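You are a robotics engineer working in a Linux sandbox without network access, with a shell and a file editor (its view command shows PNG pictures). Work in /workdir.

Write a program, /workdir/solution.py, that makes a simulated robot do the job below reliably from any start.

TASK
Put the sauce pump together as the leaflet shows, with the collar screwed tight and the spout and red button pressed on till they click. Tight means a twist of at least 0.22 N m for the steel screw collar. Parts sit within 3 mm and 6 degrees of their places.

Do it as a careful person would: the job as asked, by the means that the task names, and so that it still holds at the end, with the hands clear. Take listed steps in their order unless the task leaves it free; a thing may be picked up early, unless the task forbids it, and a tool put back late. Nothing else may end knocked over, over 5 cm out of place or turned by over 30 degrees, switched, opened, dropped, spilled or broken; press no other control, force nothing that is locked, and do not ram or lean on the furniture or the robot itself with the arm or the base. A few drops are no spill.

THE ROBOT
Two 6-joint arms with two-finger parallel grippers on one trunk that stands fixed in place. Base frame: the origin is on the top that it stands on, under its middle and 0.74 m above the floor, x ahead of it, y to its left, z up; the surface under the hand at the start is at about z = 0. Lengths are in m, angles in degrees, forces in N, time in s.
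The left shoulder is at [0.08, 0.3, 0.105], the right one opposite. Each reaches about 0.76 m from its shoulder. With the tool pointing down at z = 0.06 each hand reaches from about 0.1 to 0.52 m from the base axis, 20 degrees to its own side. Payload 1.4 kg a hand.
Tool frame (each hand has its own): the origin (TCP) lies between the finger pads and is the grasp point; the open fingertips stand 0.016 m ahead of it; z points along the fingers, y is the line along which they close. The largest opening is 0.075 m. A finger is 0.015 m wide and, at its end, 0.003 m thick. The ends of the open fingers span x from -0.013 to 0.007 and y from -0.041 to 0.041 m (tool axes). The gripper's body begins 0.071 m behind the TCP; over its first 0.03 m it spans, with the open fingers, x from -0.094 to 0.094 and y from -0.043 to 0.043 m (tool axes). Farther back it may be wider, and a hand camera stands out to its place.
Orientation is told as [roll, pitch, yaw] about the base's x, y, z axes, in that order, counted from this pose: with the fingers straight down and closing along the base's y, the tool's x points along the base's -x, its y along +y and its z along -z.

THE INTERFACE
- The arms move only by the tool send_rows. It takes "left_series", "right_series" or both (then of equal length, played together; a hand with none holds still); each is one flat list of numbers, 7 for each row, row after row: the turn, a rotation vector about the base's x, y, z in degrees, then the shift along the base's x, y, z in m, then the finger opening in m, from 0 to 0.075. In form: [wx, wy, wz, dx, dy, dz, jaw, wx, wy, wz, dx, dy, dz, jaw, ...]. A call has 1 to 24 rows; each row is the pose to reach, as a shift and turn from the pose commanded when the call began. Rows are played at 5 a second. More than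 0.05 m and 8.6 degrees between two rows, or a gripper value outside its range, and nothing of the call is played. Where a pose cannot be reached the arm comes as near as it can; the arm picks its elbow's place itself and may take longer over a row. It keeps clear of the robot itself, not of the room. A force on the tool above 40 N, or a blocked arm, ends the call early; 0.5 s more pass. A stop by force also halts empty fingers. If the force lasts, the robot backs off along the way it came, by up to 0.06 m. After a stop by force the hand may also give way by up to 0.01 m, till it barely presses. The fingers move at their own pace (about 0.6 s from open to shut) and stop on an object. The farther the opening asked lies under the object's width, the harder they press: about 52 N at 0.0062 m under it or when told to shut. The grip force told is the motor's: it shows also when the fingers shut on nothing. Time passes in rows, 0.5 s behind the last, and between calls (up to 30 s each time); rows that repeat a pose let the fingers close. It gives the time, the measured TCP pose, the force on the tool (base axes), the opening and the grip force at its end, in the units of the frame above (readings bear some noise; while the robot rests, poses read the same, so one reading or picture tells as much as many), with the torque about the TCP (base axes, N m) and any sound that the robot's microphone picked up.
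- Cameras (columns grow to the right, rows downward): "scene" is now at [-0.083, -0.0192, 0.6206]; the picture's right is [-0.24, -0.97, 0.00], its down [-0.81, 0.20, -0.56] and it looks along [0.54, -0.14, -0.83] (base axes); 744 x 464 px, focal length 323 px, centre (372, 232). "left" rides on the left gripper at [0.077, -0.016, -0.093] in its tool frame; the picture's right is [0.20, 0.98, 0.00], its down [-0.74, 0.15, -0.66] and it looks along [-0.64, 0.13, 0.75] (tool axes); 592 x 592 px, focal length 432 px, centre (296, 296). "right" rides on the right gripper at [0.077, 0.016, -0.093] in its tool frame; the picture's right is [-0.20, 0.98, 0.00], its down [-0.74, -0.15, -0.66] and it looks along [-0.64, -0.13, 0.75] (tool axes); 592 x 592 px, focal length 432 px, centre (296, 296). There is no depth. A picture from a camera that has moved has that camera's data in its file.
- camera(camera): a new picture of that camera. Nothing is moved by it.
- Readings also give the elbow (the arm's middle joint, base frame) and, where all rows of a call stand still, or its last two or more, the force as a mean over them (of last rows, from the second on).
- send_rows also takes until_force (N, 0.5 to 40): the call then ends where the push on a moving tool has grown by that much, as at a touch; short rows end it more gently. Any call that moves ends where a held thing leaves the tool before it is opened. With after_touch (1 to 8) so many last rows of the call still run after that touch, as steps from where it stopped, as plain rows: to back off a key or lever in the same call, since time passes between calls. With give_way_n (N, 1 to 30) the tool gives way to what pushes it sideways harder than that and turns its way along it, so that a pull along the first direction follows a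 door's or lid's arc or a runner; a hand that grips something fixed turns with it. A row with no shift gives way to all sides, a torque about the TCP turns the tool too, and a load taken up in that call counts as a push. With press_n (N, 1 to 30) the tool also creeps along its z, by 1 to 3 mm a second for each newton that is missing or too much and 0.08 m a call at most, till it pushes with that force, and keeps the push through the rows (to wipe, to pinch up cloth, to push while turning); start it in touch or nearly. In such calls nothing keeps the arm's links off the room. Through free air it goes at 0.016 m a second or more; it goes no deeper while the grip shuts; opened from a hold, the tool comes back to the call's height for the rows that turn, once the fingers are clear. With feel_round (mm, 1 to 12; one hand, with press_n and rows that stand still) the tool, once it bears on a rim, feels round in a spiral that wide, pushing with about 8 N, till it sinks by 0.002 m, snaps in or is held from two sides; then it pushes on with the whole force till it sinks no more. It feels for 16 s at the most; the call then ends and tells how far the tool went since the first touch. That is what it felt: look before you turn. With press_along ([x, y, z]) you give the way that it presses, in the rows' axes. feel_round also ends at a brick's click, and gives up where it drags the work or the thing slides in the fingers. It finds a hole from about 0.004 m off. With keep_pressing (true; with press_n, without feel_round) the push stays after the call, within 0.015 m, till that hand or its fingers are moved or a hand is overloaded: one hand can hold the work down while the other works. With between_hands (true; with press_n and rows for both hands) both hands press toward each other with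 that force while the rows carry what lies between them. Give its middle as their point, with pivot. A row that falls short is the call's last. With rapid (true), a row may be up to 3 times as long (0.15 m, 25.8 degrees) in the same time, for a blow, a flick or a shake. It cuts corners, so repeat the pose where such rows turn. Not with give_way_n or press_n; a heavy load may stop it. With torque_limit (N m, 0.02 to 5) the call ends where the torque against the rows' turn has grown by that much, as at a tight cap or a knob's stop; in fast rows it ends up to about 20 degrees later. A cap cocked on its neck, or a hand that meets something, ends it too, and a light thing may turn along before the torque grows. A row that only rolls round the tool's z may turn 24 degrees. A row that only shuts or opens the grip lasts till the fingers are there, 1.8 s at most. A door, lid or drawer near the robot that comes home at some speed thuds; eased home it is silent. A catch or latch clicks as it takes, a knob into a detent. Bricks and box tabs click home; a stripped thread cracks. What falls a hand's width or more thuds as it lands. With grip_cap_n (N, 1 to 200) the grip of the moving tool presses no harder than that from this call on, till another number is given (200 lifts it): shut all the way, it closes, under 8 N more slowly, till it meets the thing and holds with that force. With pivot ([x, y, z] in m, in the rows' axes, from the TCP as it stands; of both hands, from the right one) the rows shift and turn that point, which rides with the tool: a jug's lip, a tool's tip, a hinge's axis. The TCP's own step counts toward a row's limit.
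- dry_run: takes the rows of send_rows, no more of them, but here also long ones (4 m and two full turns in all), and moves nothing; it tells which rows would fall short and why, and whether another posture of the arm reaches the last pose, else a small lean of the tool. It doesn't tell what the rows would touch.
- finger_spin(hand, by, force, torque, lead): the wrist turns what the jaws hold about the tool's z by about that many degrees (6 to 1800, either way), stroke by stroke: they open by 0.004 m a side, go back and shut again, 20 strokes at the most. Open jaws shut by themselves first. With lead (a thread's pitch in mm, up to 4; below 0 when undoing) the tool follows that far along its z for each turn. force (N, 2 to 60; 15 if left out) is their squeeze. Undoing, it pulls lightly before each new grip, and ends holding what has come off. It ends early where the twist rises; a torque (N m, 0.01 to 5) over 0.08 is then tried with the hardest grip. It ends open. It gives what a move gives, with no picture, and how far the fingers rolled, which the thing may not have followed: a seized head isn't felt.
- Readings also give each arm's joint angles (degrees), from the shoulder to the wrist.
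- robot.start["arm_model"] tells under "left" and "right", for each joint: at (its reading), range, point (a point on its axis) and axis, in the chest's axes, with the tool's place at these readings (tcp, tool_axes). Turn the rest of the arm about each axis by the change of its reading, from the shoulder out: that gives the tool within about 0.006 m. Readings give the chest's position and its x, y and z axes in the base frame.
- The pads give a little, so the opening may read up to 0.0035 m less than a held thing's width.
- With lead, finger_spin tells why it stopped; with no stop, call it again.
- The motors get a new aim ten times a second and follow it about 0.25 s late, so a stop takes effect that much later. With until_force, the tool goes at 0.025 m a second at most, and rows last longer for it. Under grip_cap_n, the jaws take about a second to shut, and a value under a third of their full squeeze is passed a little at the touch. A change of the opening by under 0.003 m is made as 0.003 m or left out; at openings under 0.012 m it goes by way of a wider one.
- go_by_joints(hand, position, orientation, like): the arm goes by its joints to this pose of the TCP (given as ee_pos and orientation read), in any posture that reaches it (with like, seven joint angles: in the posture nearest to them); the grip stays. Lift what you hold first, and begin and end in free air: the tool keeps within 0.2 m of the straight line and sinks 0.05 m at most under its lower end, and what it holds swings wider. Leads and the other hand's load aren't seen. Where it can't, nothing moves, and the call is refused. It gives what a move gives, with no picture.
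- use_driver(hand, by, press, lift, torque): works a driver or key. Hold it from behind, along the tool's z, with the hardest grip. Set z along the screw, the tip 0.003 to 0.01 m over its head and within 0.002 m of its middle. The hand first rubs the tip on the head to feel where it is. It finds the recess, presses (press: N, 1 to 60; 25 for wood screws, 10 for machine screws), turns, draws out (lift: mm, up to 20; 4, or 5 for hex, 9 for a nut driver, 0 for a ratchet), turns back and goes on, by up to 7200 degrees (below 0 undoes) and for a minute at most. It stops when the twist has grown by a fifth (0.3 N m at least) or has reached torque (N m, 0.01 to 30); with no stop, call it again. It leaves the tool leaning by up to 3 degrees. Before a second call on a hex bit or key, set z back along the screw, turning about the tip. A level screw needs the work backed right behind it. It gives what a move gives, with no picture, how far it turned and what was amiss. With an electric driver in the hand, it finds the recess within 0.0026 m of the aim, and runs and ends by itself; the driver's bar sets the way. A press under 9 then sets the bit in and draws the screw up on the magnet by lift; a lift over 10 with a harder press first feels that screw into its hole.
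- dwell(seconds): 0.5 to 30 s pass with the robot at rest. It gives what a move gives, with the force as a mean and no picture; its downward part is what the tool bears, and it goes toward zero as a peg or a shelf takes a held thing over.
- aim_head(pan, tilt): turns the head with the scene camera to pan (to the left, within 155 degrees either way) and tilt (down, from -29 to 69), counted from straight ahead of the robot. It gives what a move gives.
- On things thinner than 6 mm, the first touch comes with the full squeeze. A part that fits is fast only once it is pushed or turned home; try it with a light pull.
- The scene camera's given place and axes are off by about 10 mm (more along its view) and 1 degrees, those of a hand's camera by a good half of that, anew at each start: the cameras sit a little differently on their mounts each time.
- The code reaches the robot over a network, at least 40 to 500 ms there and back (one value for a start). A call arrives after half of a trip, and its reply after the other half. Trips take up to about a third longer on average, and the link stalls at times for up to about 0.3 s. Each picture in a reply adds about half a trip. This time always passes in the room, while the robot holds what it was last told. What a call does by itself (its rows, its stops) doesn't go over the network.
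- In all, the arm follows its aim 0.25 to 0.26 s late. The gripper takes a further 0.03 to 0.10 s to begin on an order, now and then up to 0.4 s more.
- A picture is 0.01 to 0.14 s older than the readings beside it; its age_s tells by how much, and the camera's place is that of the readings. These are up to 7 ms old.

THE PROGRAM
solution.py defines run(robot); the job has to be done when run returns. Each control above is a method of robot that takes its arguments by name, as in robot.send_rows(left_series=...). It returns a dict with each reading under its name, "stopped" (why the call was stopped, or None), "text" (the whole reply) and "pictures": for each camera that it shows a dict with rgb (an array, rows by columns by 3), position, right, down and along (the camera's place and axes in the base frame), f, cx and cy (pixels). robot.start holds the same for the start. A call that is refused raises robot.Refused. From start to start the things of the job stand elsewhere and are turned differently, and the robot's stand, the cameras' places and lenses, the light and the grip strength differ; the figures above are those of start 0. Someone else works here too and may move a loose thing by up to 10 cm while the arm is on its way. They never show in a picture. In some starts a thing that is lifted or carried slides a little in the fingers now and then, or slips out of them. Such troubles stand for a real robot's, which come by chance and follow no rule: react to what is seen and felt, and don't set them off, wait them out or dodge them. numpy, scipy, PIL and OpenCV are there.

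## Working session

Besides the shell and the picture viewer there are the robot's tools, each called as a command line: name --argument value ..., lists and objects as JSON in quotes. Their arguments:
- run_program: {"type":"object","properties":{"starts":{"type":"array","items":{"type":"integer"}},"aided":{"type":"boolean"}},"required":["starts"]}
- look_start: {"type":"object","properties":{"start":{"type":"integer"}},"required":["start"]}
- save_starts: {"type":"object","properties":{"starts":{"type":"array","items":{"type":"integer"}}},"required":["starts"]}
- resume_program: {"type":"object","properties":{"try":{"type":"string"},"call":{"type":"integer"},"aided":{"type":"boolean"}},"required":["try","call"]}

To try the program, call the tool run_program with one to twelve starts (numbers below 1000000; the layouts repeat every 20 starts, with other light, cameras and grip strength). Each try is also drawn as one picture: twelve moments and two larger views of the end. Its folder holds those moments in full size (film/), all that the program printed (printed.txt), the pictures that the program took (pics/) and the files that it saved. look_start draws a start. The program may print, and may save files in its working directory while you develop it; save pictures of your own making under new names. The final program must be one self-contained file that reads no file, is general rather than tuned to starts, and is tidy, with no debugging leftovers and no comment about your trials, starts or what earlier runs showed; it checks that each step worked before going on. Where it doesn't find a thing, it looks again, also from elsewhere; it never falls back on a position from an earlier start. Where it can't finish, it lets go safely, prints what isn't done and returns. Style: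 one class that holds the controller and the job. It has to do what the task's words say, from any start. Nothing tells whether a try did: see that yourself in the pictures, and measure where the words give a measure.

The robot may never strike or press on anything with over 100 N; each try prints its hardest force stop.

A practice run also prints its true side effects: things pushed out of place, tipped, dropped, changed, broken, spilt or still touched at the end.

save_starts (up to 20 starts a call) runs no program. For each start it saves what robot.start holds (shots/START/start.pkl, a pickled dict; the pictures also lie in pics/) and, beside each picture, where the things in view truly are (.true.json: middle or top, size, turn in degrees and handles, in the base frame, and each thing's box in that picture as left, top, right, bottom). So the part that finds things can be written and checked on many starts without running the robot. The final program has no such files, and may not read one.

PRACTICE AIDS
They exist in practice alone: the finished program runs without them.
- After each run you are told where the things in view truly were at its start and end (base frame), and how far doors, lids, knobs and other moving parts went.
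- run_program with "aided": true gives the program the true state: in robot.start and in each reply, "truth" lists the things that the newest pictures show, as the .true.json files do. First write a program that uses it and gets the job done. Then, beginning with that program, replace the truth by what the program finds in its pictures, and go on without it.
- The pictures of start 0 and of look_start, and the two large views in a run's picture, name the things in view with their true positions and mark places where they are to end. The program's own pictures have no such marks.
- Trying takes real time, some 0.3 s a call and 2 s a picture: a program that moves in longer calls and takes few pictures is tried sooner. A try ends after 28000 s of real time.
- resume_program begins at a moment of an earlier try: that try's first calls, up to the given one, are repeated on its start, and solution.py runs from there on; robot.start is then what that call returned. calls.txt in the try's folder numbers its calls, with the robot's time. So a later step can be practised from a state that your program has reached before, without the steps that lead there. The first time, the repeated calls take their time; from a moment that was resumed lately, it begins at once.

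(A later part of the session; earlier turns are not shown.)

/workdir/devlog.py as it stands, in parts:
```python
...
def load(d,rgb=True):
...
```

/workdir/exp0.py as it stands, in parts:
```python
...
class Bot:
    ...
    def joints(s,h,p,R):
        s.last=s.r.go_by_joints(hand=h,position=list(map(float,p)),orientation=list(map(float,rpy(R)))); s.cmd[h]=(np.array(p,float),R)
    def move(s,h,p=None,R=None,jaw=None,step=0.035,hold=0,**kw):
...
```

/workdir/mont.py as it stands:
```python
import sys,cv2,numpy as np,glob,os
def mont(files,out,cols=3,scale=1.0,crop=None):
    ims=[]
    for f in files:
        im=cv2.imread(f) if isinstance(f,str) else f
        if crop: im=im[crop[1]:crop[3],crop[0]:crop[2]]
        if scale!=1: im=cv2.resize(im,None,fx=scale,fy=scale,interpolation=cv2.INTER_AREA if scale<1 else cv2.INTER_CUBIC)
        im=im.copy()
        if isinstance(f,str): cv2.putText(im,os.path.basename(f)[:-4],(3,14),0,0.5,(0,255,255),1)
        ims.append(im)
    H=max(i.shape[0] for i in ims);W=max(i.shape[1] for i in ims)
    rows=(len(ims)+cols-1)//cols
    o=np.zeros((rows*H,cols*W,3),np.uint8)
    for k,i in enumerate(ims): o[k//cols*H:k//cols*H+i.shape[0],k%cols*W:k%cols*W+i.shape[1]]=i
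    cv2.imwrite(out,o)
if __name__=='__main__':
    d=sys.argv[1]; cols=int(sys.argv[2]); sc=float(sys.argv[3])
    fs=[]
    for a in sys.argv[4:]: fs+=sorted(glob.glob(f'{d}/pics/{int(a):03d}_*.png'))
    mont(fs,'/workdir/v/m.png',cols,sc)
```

View /workdir/v/m.png

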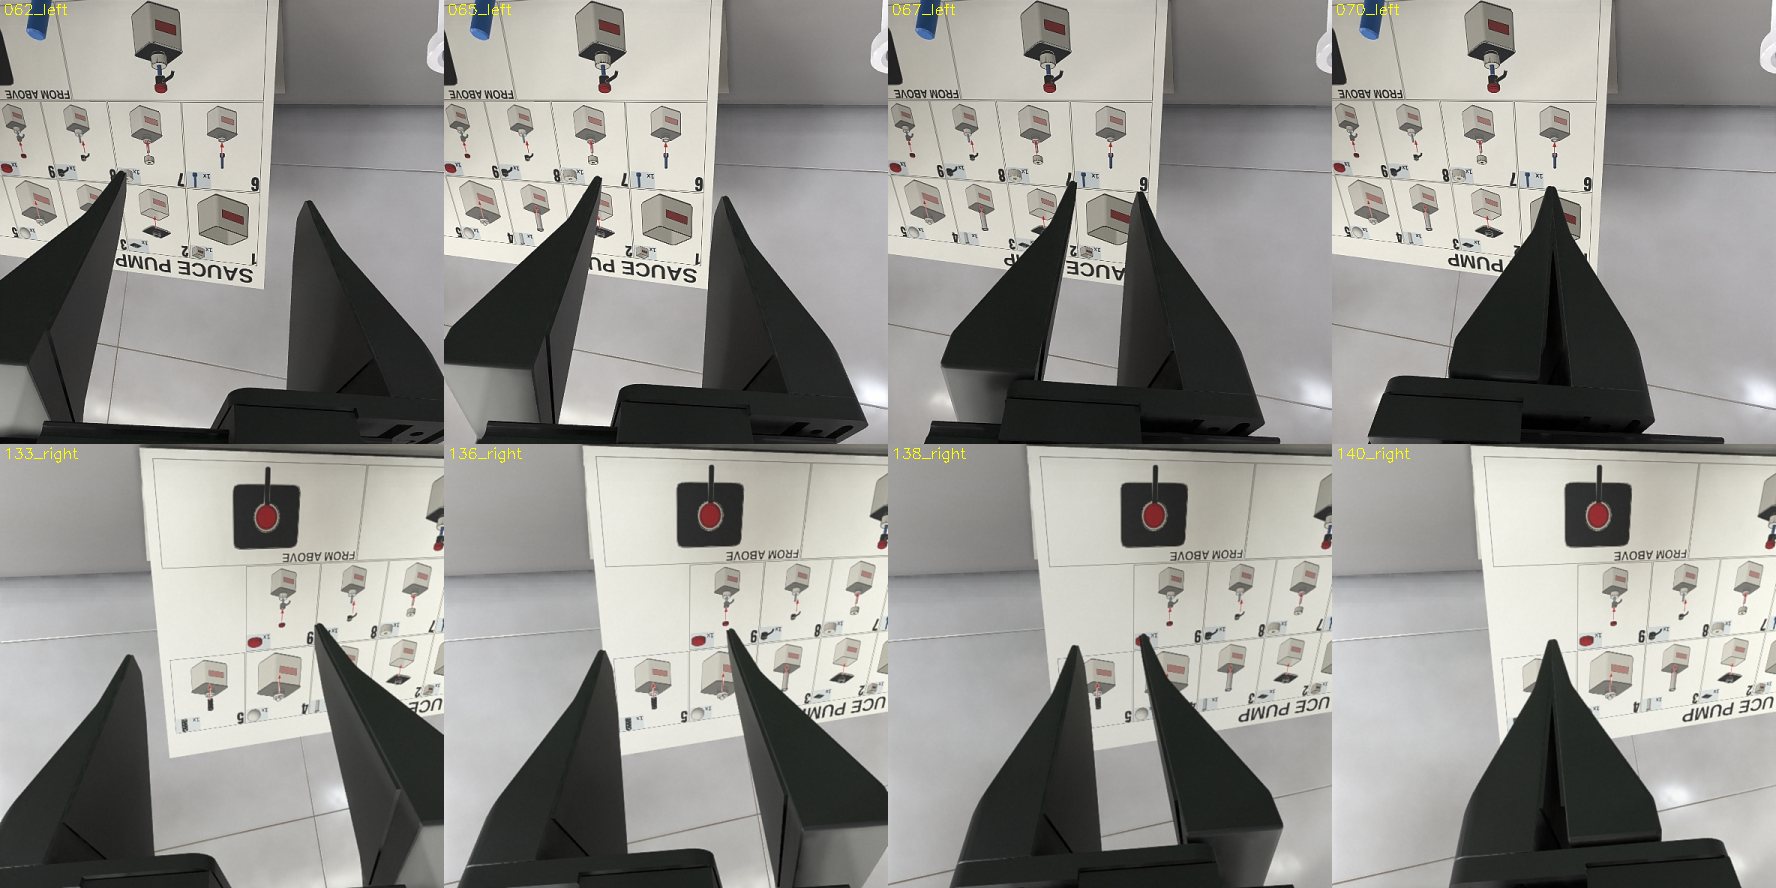

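View /workdir/v/m1.png

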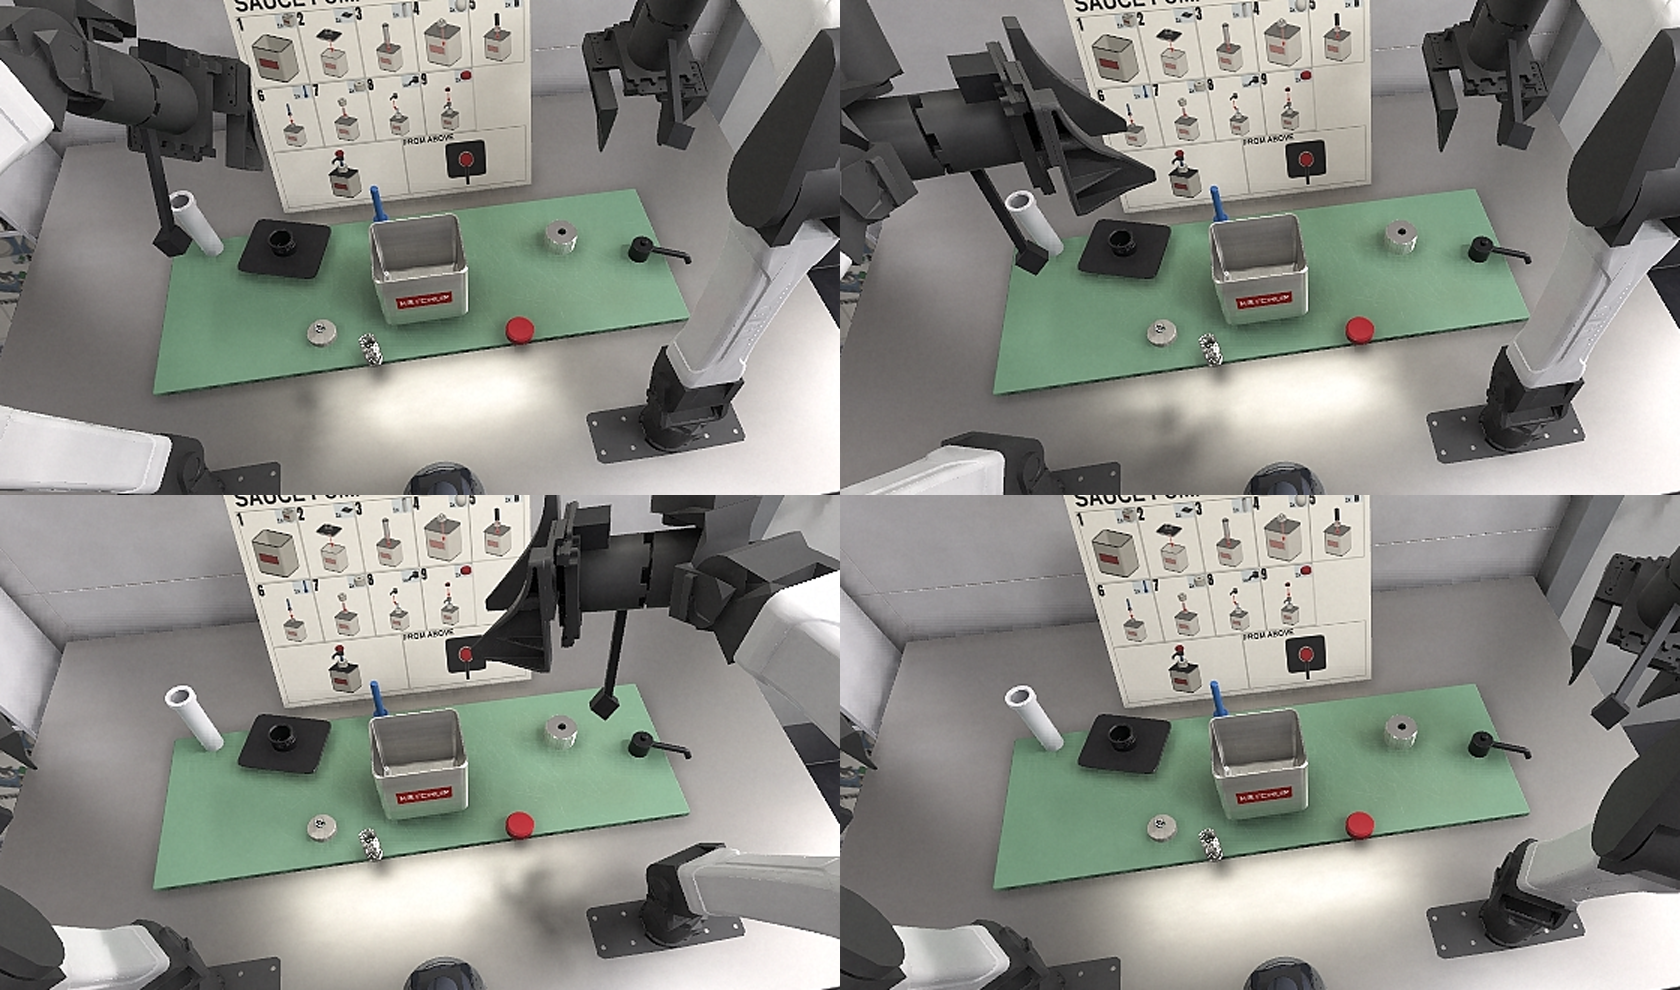

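```bash
cd /workdir; cat > vis0.py <<'E'
import numpy as np, cv2
from scipy.spatial.transform import Rotation as Rot
from collections import namedtuple
UP=np.array([0,0,1.])
def frame(R=np.eye(3),p=(0,0,0)):
    T=np.eye(4); T[:3,:3]=R; T[:3,3]=p; return T
def rot(axis,deg): return Rot.from_rotvec(np.asarray(axis,float)/np.linalg.norm(axis)*np.radians(deg)).as_matrix()
def apply(T,P): return np.asarray(P)@T[:3,:3].T+T[:3,3]
inv=np.linalg.inv
Piece=namedtuple('Piece','r z0 z1 a b bore T',defaults=(0,0,0,None))
def loop(r,a,b,step):
    """points, tangents of rounded rectangle"""
    n=max(3,int(np.pi/2*r/step)); P=[];N=[]
    for k,(sx,sy) in enumerate(((1,1),(-1,1),(-1,-1),(1,-1))):
        t=(k+(np.arange(n)+.5)/n)*np.pi/2; d=np.c_[np.cos(t),np.sin(t)]
        P.append(d*r+(sx*a,sy*b)); N.append(d)
        L=(a,b)[k%2]; m=int(2*L/step)
        if m:
            s=((np.arange(m)+.5)/m*2-1)*L; nn=np.array([(0,1),(-1,0),(0,-1),(1,0)][k],float)
            P.append(nn*((b,a)[k%2]+r)+s[:,None]*np.abs(nn[::-1])); N.append(np.tile(nn,(m,1)))
    return np.vstack(P),np.vstack(N)
def hidden(pieces,eye,P,eps=0.0003):
    out=np.zeros(len(P),bool)
    for pc in pieces:
        Q,e=(P,eye) if pc.T is None else (apply(inv(pc.T),P),apply(inv(pc.T),eye))
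        d=e-Q; d=np.where(np.abs(d)<1e-9,1e-9,d)
        lo=np.array([-pc.a-pc.r,-pc.b-pc.r,pc.z0])+eps; hi=np.array([pc.a+pc.r,pc.b+pc.r,pc.z1])-eps
        ta,tb=(lo-Q)/d,(hi-Q)/d
        t0=np.maximum(np.minimum(ta,tb).max(1),0); t1=np.minimum(np.maximum(ta,tb).min(1),1)
        i=np.flatnonzero((t1>t0)&~out)
        if len(i):
            t=t0[i,None]+(t1-t0)[i,None]*np.linspace(0,1,9)
            X=Q[i,None,:2]+t[...,None]*d[i,None,:2]
            s=np.linalg.norm(np.maximum(np.abs(X)-(pc.a,pc.b),0),axis=2)
            out[i]=(s<pc.r-eps).any(1)
    return out
def outline(pieces,eye,step):
    Ps,Ts,Is=[],[],[]
    for k,pc in enumerate(pieces):
        e=eye if pc.T is None else apply(inv(pc.T),eye)
        P=[];T=[];I=[]
        q,n=loop(pc.r,pc.a,pc.b,step); t=np.c_[-n[:,1],n[:,0],np.zeros(len(n))]
        for j,z in enumerate((pc.z0,pc.z1)): P.append(np.c_[q,np.full(len(q),z)]); T.append(t); I.append(np.full(len(q),10*k+j))
        if pc.bore:
            q,n=loop(pc.bore,pc.a,pc.b,step); P.append(np.c_[q,np.full(len(q),pc.z1)]); T.append(np.c_[-n[:,1],n[:,0],np.zeros(len(n))]); I.append(np.full(len(q),10*k+2))
        m=int((pc.z1-pc.z0)/step)
        if m:
            z=pc.z0+(np.arange(m)+.5)/m*(pc.z1-pc.z0)
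            for c in {(sx*pc.a,sy*pc.b) for sx in (1,-1) for sy in (1,-1)}:
                v=e[:2]-c; D=np.linalg.norm(v)
                if D<=pc.r: continue
                for s in (1,-1):
                    an=np.arctan2(v[1],v[0])+s*np.arccos(pc.r/D); d=np.array([np.cos(an),np.sin(an)])
                    if (d*c>=0).all(): P.append(np.c_[np.tile(c+d*pc.r,(m,1)),z]); T.append(np.tile(UP,(m,1))); I.append(np.full(m,10*k+3))
        P=np.vstack(P);T=np.vstack(T)
        if pc.T is not None: P=apply(pc.T,P); T=T@pc.T[:3,:3].T
        Ps.append(P);Ts.append(T);Is.append(np.concatenate(I))
    P=np.vstack(Ps);T=np.vstack(Ts);I=np.concatenate(Is); v=~hidden(pieces,eye,P)
    return P[v],T[v],I[v]
class View:
    def __init__(s,pic):
        s.rgb=pic['rgb']; s.f=pic['f']; s.c=np.array([pic['cx'],pic['cy']])-.5
        s.T=frame(Rot.from_matrix(np.array([pic['right'],pic['down'],pic['along']]).T).as_matrix(),pic['position'])
        s.img=cv2.GaussianBlur(np.sqrt(s.rgb.astype(np.float32)+4)*16,(0,0),.7); s.mask=np.zeros(s.rgb.shape[:2],bool)
    def proj(s,P):
        Q=apply(inv(s.T),P); return s.c+s.f*Q[...,:2]/np.maximum(Q[...,2:],1e-3)
    def ok(s,u,m=3):
        H,W=s.mask.shape; ok=(u[:,0]>m)&(u[:,0]<W-1-m)&(u[:,1]>m)&(u[:,1]<H-1-m)
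        i=np.round(u[ok]).astype(int); ok[ok]=~s.mask[i[:,1],i[:,0]]; return ok
    def edges(s,u,n,R):
        k=np.arange(-R-2,R+3); t=np.c_[-n[:,1],n[:,0]]
        prof=0
        for o in (-1.5,0,1.5):
            X=(u[:,None]+k[None,:,None]*n[:,None]+o*t[:,None]).astype(np.float32)
            prof=prof+cv2.remap(s.img,X[...,0],X[...,1],cv2.INTER_LINEAR,borderMode=cv2.BORDER_REPLICATE)/3
        g=np.linalg.norm(prof[:,2:]-prof[:,:-2],axis=2)/2
        a,b,c=g[:,:-2],g[:,1:-1],g[:,2:]
        peak=(b>=a)&(b>c); off=k[2:-2]+np.where(peak,.5*(a-c)/np.minimum(a-2*b+c,-1e-6),0)
        sc=peak*(b/(b+8))*np.exp(-.5*(off/(.6*R))**2)
        j=sc.argmax(1); i=np.arange(len(u))
        return off[i,j],np.where(peak[i,j],b[i,j],0)
mm=1e-3
SH={'jar':[Piece(.012,0,.112,.048,.038,.010)],
 'lid':[Piece(.012,.008,.012,.05,.04),Piece(.021,.012,.034,bore=.0165)],
 'barrel':[Piece(.0155,0,.1),Piece(.019,.1,.105,bore=.013)],
 'piston':[Piece(.012,0,.012),Piece(.005,.012,.08)],
 'collar':[Piece(.0245,0,.026,bore=.006)],
 'button':[Piece(.02,0,.012),Piece(.0175,.012,.015)],
 'spout':[Piece(.016,0,.026),Piece(.005,.026,.034)],
 'rest':[Piece(.02,0,.008)],
 'spring':[Piece(.012,0,.055)],
 'board':[Piece(.001,0,.012,.379,.129)]}
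def true_pose(t):
    n=t['name'].split()[-1]; R=rot(UP,t['yaw']); c=np.array(t['centre'],float); c[2]=t['foot_top_z'][0]
    if n=='spout': c=c+R@[0,.031,0]
    return n,frame(R,c)
def world_edges(view,objs,px=4):
    eye=view.T[:3,3]; Ps=[];Ts=[];Is=[]
    for n,T in objs.items():
        st=px*np.linalg.norm(T[:3,3]-eye)/view.f*(2 if n=='board' else 1)
        P,D,I=outline(SH[n],apply(inv(T),eye),st); P=apply(T,P); D=D@T[:3,:3].T
        v=np.ones(len(P),bool)
        if n=='spring': continue
        if n=='board': v&=I==1
        for m,U in objs.items():
            if m!=n: v&=~hidden(SH[m],apply(inv(U),eye),apply(inv(U),P))
        Ps.append(P[v]);Ts.append(D[v]);Is+=[(n,i) for i in I[v]]
    return np.vstack(Ps),np.vstack(Ts),Is
def draw(view,P,col=(255,0,255),im=None,sc=1):
    if im is None: im=cv2.resize(view.rgb[:,:,::-1],None,fx=sc,fy=sc,interpolation=cv2.INTER_CUBIC).copy()
    for u in view.proj(P):
        if np.abs(u).max()<2000: cv2.circle(im,tuple(np.round(((u+.5)*sc-.5)*16).astype(int)),int(16*.6*max(1,sc/2)),col,-1,cv2.LINE_AA,4)
    return im
E
cat > t1.py <<'E'
from vis0 import *; from devlog import *; from mont import mont
L=load('runs/003_start10'); objs=dict(true_pose(t) for t in L[0][3]['truth'] if t['name'].split()[-1] in SH and t['tilt']==0)
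ims=[]
for c in ('left','right'):
    ps=[r['pictures'][c] for n,nm,kw,r in L if c in r['pictures']]
    for p in [ps[i] for i in (1,2,4,9)]:
        v=View(rgb(p)); P,D,I=world_edges(v,objs); ims.append(draw(v,P))
mont(ims,'v/m.png',4,.75)
E
python3 t1.py
```

```text
(no output)
```

View /workdir/v/m.png

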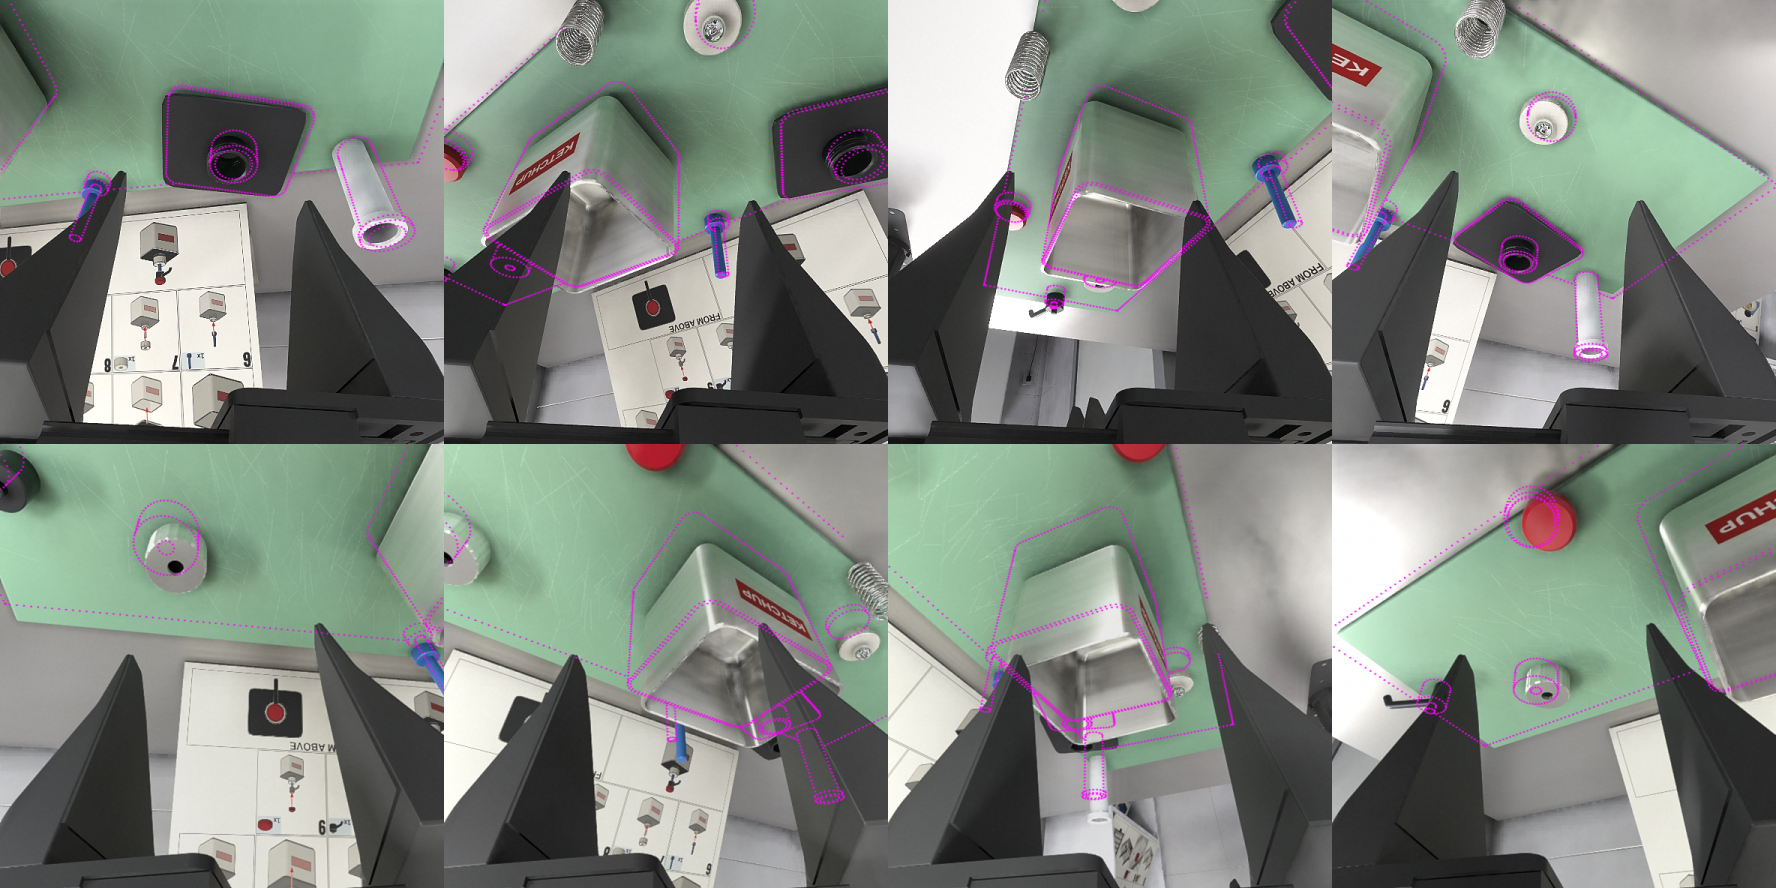

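```bash
cd /workdir; python3 -c "
import cv2,numpy as np
from mont import mont
ims=[]
for f in ['062_left','070_left','133_right']:
    im=cv2.imread(f'runs/003_start10/pics/{f}.png').astype(np.float32)
    im=(255*(np.clip(im/130,0,1))**.6).astype(np.uint8)[200:]
    im=cv2.resize(im,None,fx=1.6,fy=1.6,interpolation=cv2.INTER_CUBIC)
    for x in range(0,592,50): cv2.line(im,(int(x*1.6),0),(int(x*1.6),6),(0,0,255)); cv2.putText(im,str(x),(int(x*1.6),18),0,.4,(0,0,255))
    for y in range(250,592,50): cv2.line(im,(0,int((y-200)*1.6)),(6,int((y-200)*1.6)),(0,0,255)); cv2.putText(im,str(y),(8,int((y-200)*1.6)),0,.4,(0,0,255))
    ims.append(im)
im=cv2.imread('runs/003_start10/pics/073_scene.png')[0:190,60:300].astype(np.float32)
ims.append(cv2.resize((255*(np.clip(im/160,0,1))**.6).astype(np.uint8),None,fx=3.3,fy=3.3,interpolation=cv2.INTER_CUBIC))
mont(ims,'v/m.png',2)
"
```

```text
(no output)
```

View /workdir/v/m.png

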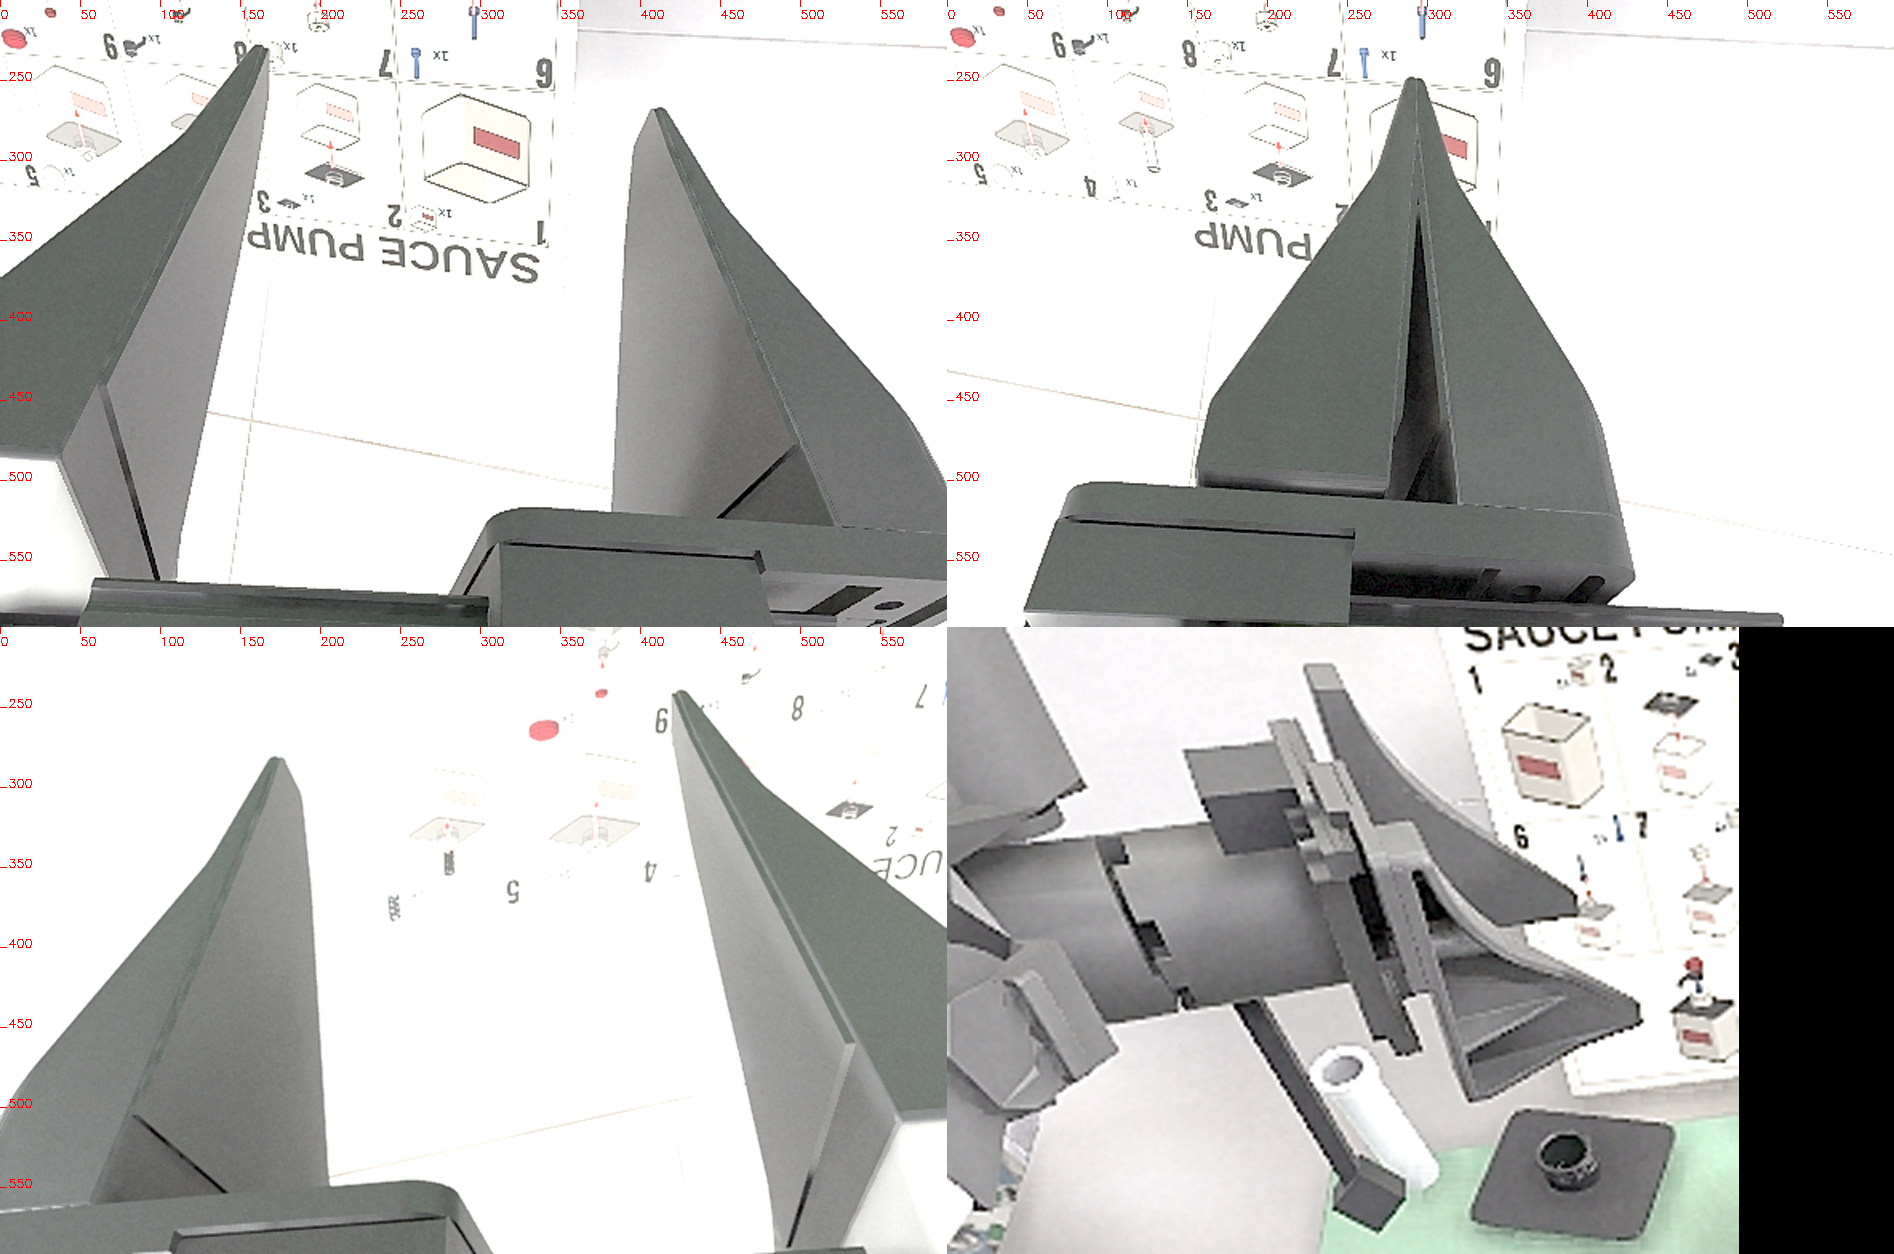

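```bash
cd /workdir; cat > fing.py <<'E'
from vis0 import *; from devlog import *; import pickle
from scipy.optimize import least_squares
from scipy.sparse import lil_matrix
R0=np.diag([-1.,1,-1])
def tool_pose(r,h): return frame(Rot.from_euler('xyz',r[h+'_orientation'],degrees=True).as_matrix()@R0,r[h+'_ee_pos'])
S=[pickle.load(open(f'shots/{i}/start.pkl','rb')) for i in range(20)]
M={}
for h in ('left','right'):
    Ts=[inv(tool_pose(s,h))@View(s['pictures'][h]).T for s in S]
    M[h]=frame(Rot.from_matrix([T[:3,:3] for T in Ts]).mean().as_matrix(),np.mean([T[:3,3] for T in Ts],0))
    if __name__=='__main__': print(h,M[h].round(4),np.std([T[:3,3] for T in Ts],0))
def sil(rgb):
    g=cv2.GaussianBlur(rgb.astype(np.float32).max(2),(0,0),.6)
    m=cv2.morphologyEx((g<105).astype(np.uint8),cv2.MORPH_OPEN,np.ones((3,3)))
    n,l=cv2.connectedComponents(m); keep=np.unique(l[440:560][m[440:560]>0]); m=np.isin(l,keep)
    cs,_=cv2.findContours(m.astype(np.uint8),cv2.RETR_EXTERNAL,cv2.CHAIN_APPROX_NONE); c=np.vstack([c[:,0] for c in cs]).astype(float)
    c=c[(c[:,1]<470)&(c[:,0]>5)&(c[:,0]<586)&(c[:,1]>150)][::3]
    gx=cv2.Sobel(g,cv2.CV_32F,1,0)/8; gy=cv2.Sobel(g,cv2.CV_32F,0,1)/8
    i=c.astype(int); n=np.c_[gx[i[:,1],i[:,0]],gy[i[:,1],i[:,0]]]; a=np.linalg.norm(n,axis=1); c=c[a>10]; n=n[a>10]/a[a>10,None]
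    k=np.arange(-3,3.01,.25); X=(c[:,None]+k[None,:,None]*n[:,None]).astype(np.float32)
    G=cv2.remap(np.hypot(gx,gy),X[...,0],X[...,1],cv2.INTER_LINEAR)**3
    return c+n*((G*k).sum(1)/G.sum(1))[:,None]
data=[]; ci=0
for d in ('runs/003_start10','runs/003_start18','runs/003_start14'):
    L=load(d)
    for h in ('left','right'):
        w=None; ps=[]
        for n,nm,kw,r in L:
            w=r.get(h+'_width',w)
            if h in r['pictures']: ps.append((r['pictures'][h],w))
        for p,w in ps[-4:]: data.append((ci,h,w,sil(rgb(p)['rgb'])))
        ci+=1
for i,s in enumerate(S):
    if i in (10,18,14): continue
    for h in ('left','right'): data.append((ci,h,s[h+'_width'],sil(s['pictures'][h]['rgb']))); ci+=1
Z=np.array([.016,.008,-.003,-.015,-.03,-.045,-.06])
F0=np.array([[.003,-.003,0,.002],[.005,-.005,0,.004],[.008,-.008,0,.007],[.012,-.012,0,.012],[.02,-.02,.001,.018],[.027,-.027,.002,.024],[.033,-.033,.003,.026]])
def sdist(F,T,w,c):
    D=[]
    for s in (1,-1):
        P=np.array([[(f[a],s*(w/2+f[b]),z) for a in (0,1) for b in (2,3)] for f,z in zip(F,Z)])
        Q=apply(inv(T),P); U=295.5+431.8*Q[...,:2]/Q[...,2:]
        for k in range(len(Z)-1):
            u=U[k:k+2].reshape(-1,2); H=u[cv2.convexHull(u.astype(np.float32),returnPoints=False)[:,0]]
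            e=np.roll(H,-1,0)-H; l=np.linalg.norm(e,axis=1)+1e-9; n=np.c_[e[:,1],-e[:,0]]/l[:,None]
            D.append((c@n.T-(n*H).sum(1)).max(1))
    return np.min(D,0)
def camT(h,x): return frame(M[h][:3,:3]@Rot.from_rotvec(x[3:],degrees=True).as_matrix(),M[h][:3,3]+x[:3]/1000)
if __name__=='__main__':
    X=np.zeros((ci,6)); F=F0.copy(); pri=np.array([4,4,4,.4,.4,.4])
    for it,fs in enumerate((6,3,1,.7)):
        def res(x,fixF=False):
            F=x[:F0.size].reshape(F0.shape)/1000; X=x[F0.size:].reshape(-1,6)
            return np.concatenate([np.arcsinh(sdist(F,camT(h,X[c]),w,p)/fs)*fs*(.5 if c<6 else .15) for c,h,w,p in data]+[(X/pri).ravel()*1.5,(F-F0).ravel()*200])
        x=np.r_[F.ravel()*1000,X.ravel()]; r=res(x); J=lil_matrix((len(r),len(x))); o=0
        for c,h,w,p in data: J[o:o+len(p),:F0.size]=1; J[o:o+len(p),F0.size+6*c:F0.size+6*c+6]=1; o+=len(p)
        for k in range(X.size): J[o+k,F0.size+k]=1
        for k in range(F0.size): J[o+X.size+k,k]=1
        x=least_squares(res,x,jac_sparsity=J,loss='cauchy',f_scale=fs,max_nfev=25,diff_step=None,x_scale=1.).x
        F=x[:F0.size].reshape(F0.shape)/1000; X=x[F0.size:].reshape(-1,6)
        print(fs,np.round([np.median(np.abs(sdist(F,camT(h,X[c]),w,p))) for c,h,w,p in data],1))
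    np.set_printoptions(suppress=True); print(np.c_[Z,F].round(4)*1000); print(X[:12].round(1),X[0::2].mean(0).round(1),X[1::2].mean(0).round(1),X.std(0).round(1))
    pickle.dump((Z,F,X,M),open('fing.pkl','wb'))
E
time python3 fing.py
```

```text
left [[ 2.027e-01 -7.384e-01 -6.432e-01  7.720e-02]
 [ 9.792e-01  1.530e-01  1.330e-01 -1.590e-02]
 [ 2.000e-04 -6.568e-01  7.541e-01 -9.370e-02]
 [ 0.000e+00  0.000e+00  0.000e+00  1.000e+00]] [0.00090876 0.00037925 0.00096438]
right [[-2.030e-01 -7.384e-01 -6.430e-01  7.740e-02]
 [ 9.792e-01 -1.530e-01 -1.334e-01  1.610e-02]
 [ 1.000e-04 -6.567e-01  7.541e-01 -9.320e-02]
 [ 0.000e+00  0.000e+00  0.000e+00  1.000e+00]] [0.00024862 0.00024114 0.00016404]
6 [ 5.1  3.2  4.1  3.4  4.6  2.7  3.   3.1  3.6  2.8  2.7  5.7  4.8  3.2
  3.2  3.4  3.8  3.5  4.   8.9  3.3  3.   3.9  7.5  8.5  7.6 12.7  4.8
 17.7  7.3  5.9 18.4 14.1 15.3  6.2  2.7  4.2  8.9 11.  16.3 26.8 16.7
  5.1 17.2 22.5 12.6  9.6 19.3  6.6  4.   3.2  2.2 13.4 10.7 15.   9.4
  7.9 13.3]
3 [ 2.8  1.3  2.2  1.8  2.7  1.   1.5  2.1  2.1  1.6  1.8  4.7  2.3  1.3
  2.3  1.4  2.2  2.4  3.1  7.3  1.5  1.8  2.4  5.2  5.2  5.5 12.8  2.6
 15.4  6.5  2.9 17.1 10.6 13.1  6.3  1.2  2.6  4.3  6.8 15.9 27.4 14.3
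  1.1 16.3 19.8 11.9 10.8 16.8  5.3  3.4  2.2  1.  10.6  3.6 13.2  6.8
  7.2 11.4]
1 [ 2.3  0.8  2.4  1.6  2.5  0.7  1.5  1.7  1.6  1.5  1.5  4.3  1.9  0.8
  2.1  0.9  1.4  1.8  2.7  6.7  0.8  1.6  1.9  4.6  4.2  4.5 12.3  2.6
 15.4  6.9  1.4 16.5 10.5 12.4  6.5  1.1  2.6  4.2  7.2 16.2 28.2 14.5
  0.6 16.2 19.8 12.4 11.1 17.3  5.2  3.   1.8  1.2 10.5  3.1 13.1  7.2
  6.8 11.5]
0.7 [ 2.3  0.8  2.3  1.5  2.3  0.7  1.5  1.5  1.4  1.3  1.7  3.9  1.6  0.7
  2.   0.7  0.9  1.6  2.6  6.2  0.7  1.5  2.   3.8  3.1  3.8 12.6  2.6
 14.9  7.   1.2 16.6 10.  11.9  6.3  1.1  2.3  4.   7.1 16.4 28.7 14.4
  0.6 16.6 19.8 12.6 11.3 16.9  5.2  2.1  1.4  1.1 10.2  2.4 12.8  7.6
  7.4 11.3]
[[ 16.    9.6  -2.9   0.2   2.6]
 [  8.    9.3  -5.3  -0.1   3.7]
 [ -3.   10.5  -9.8  -0.8   5.1]
 [-15.   11.  -16.4  -0.7   7. ]
 [-30.   10.6 -26.6  -0.3  13.6]
 [-45.   10.6 -28.5   0.6  19.6]
 [-60.   31.7 -33.    3.   19.5]]
[[ 5.2 -0.1 -1.   0.6  0.8  0.7]
 [ 4.7 -0.   0.4  2.1 -0.2  0. ]
 [-2.1  1.4  2.9 -1.   0.   0.1]
 [ 4.1  0.2 -0.7  1.1 -0.1 -0.4]
 [-3.5  3.9  4.7 -1.5  1.4  0.4]
 [-0.4 -0.3  4.6  0.4 -0.2 -1. ]
 [ 0.4 -0.8  0.   0.5 -1.4  0.2]
 [ 0.8  0.5  0.1  0.9  0.4 -0.1]
 [-0.4  0.5 -0.2 -0.8  0.5 -0.1]
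 [-0.3  0.1 -0.2 -0.4  0.2  0. ]
 [ 0.5  0.6  0.1  0.4  1.5 -0. ]
 [ 0.6 -0.1 -0.   0.4 -0.3  0.3]] [0.3 0.3 0.4 0.2 0.2 0. ] [ 0.7 -0.2  0.2  0.4 -0.6  0.1] [1.4 0.8 1.1 0.7 0.9 0.3]
real	2m12.982s
user	2m22.774s
sys	0m0.473s
```

```bash
cd /workdir; python3 - <<'E'
s=open('fing.py').read()
i=s.index("if __name__=='__main__':\n    X=")
s=s[:i]+'''
for h,sg in (('left',-1),('right',1)): M[h][:3,3]=(.0774,.016*sg,-.0932)
F0=np.array([[.003,-.003,0,.002],[.005,-.006,0,.004],[.008,-.01,0,.007],[.012,-.015,0,.011],[.018,-.022,.001,.017],[.024,-.028,.002,.022],[.028,-.033,.003,.026]])
if __name__=='__main__':
    X=np.zeros((ci,6)); F=F0.copy(); pri=np.array([4,4,4,.4,.4,.4]); nf=F.size
    data=[(c,h,w,p[::2]) for c,h,w,p in data]
    for it,fs in enumerate([30]*2+[15]*3+[8]*3+[4]*4+[2]*6+[1]*10):
        H=np.zeros((nf+6*ci,)*2); g=np.zeros(nf+6*ci); meds=[]
        for c,h,w,p in data:
            r=sdist(F,camT(h,X[c]),w,p); J=np.zeros((len(r),nf+6)); meds.append(np.median(np.abs(r)))
            if it>=4:
              for k in range(nf):
                G=F.copy(); G.flat[k]+=5e-5; J[:,k]=(sdist(G,camT(h,X[c]),w,p)-r)/.05
            for k in range(6):
                x=X[c].copy(); x[k]+=.02; J[:,nf+k]=(sdist(F,camT(h,x),w,p)-r)/.02
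            W=1/(1+(r/fs)**2)**2/fs**2*.3; idx=np.r_[:nf,nf+6*c:nf+6*c+6]
            H[np.ix_(idx,idx)]+=J.T@(J*W[:,None]); g[idx]+=J.T@(W*r)
        P=np.r_[np.full(nf,1/3.**2),np.tile(1/pri**2,ci)]; x0=np.r_[(F-F0).ravel()*1000,X.ravel()]
        d=-np.linalg.solve(H+np.diag(P*1.5),g+P*x0)
        F=F+d[:nf].reshape(F.shape)/1000; X=X+d[nf:].reshape(-1,6)
    print(np.round(meds,1))
    np.set_printoptions(suppress=True); print(np.c_[Z,F].round(4)*1000); print(X[:12].round(1),X[0::2].mean(0).round(1),X[1::2].mean(0).round(1),X.std(0).round(1))
    pickle.dump((Z,F,X,M),open('fing.pkl','wb'))
'''
open('fing.py','w').write(s)
E
time python3 fing.py | tail -28
```

```text
right [[-2.030e-01 -7.384e-01 -6.430e-01  7.740e-02]
 [ 9.792e-01 -1.530e-01 -1.334e-01  1.610e-02]
 [ 1.000e-04 -6.567e-01  7.541e-01 -9.320e-02]
 [ 0.000e+00  0.000e+00  0.000e+00  1.000e+00]] [0.00024862 0.00024114 0.00016404]
[ 0.1  0.2  0.4  3.1  0.1  0.3  0.3  3.   0.2  0.2  0.3  3.4  0.2  0.2
  0.4  3.   0.2  0.2  0.3  3.9  0.2  0.2  0.3  3.6  0.2  0.2  0.2  0.2
  0.3  0.1  0.1 12.2  0.2  0.1  0.2  0.1  0.3  0.2  0.2 12.  24.3  0.2
  0.2  0.2 17.7 12.3  0.1  0.4  0.1  0.1  0.1  0.1  0.2  0.1  0.2  0.2
  0.1  0.2]
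[[ 16.    9.3  -1.2   0.3   3.1]
 [  8.   10.2  -7.6   0.    3.9]
 [ -3.    9.9 -17.2   0.2   5.9]
 [-15.   10.8 -27.6   0.9   7.9]
 [-30.   10.5 -40.6   1.7  14.6]
 [-45.   10.8 -32.7  -0.6  20.5]
 [-60.   16.8 -33.    2.9  23.5]]
[[  7.8   0.5  -2.2  -0.1   0.3   0.8]
 [  8.4  -0.6   1.5   0.5   0.5  -0.1]
 [ -4.4   2.2   4.3   0.5  -0.2   0.2]
 [  6.7   0.8  -1.6   0.3   0.   -0.2]
 [ -6.1   5.9   9.1  -0.3   0.3   0.1]
 [ -0.2   0.4   8.5  -0.3  -0.1  -0.3]
 [  2.   -4.2  -1.7   0.   -0.1   0.3]
 [  2.6   1.7   3.    0.    0.1   0.3]
 [ -8.2   3.8   4.6   0.3   0.1  -0.1]
 [ -1.6   0.5   1.    0.5   0.    0.2]
 [  7.2   5.3  -3.6  -0.2   0.1  -0.5]
 [  6.5  -0.8 -11.9  -0.1   0.1   0.5]] [ 2.1  0.6  0.1  0.1 -0.  -0. ] [ 3.6 -1.2 -0.   0.   0.   0.1] [4.3 3.2 4.3 0.2 0.2 0.3]
real	0m27.306s
user	0m27.365s
sys	0m0.127s
```

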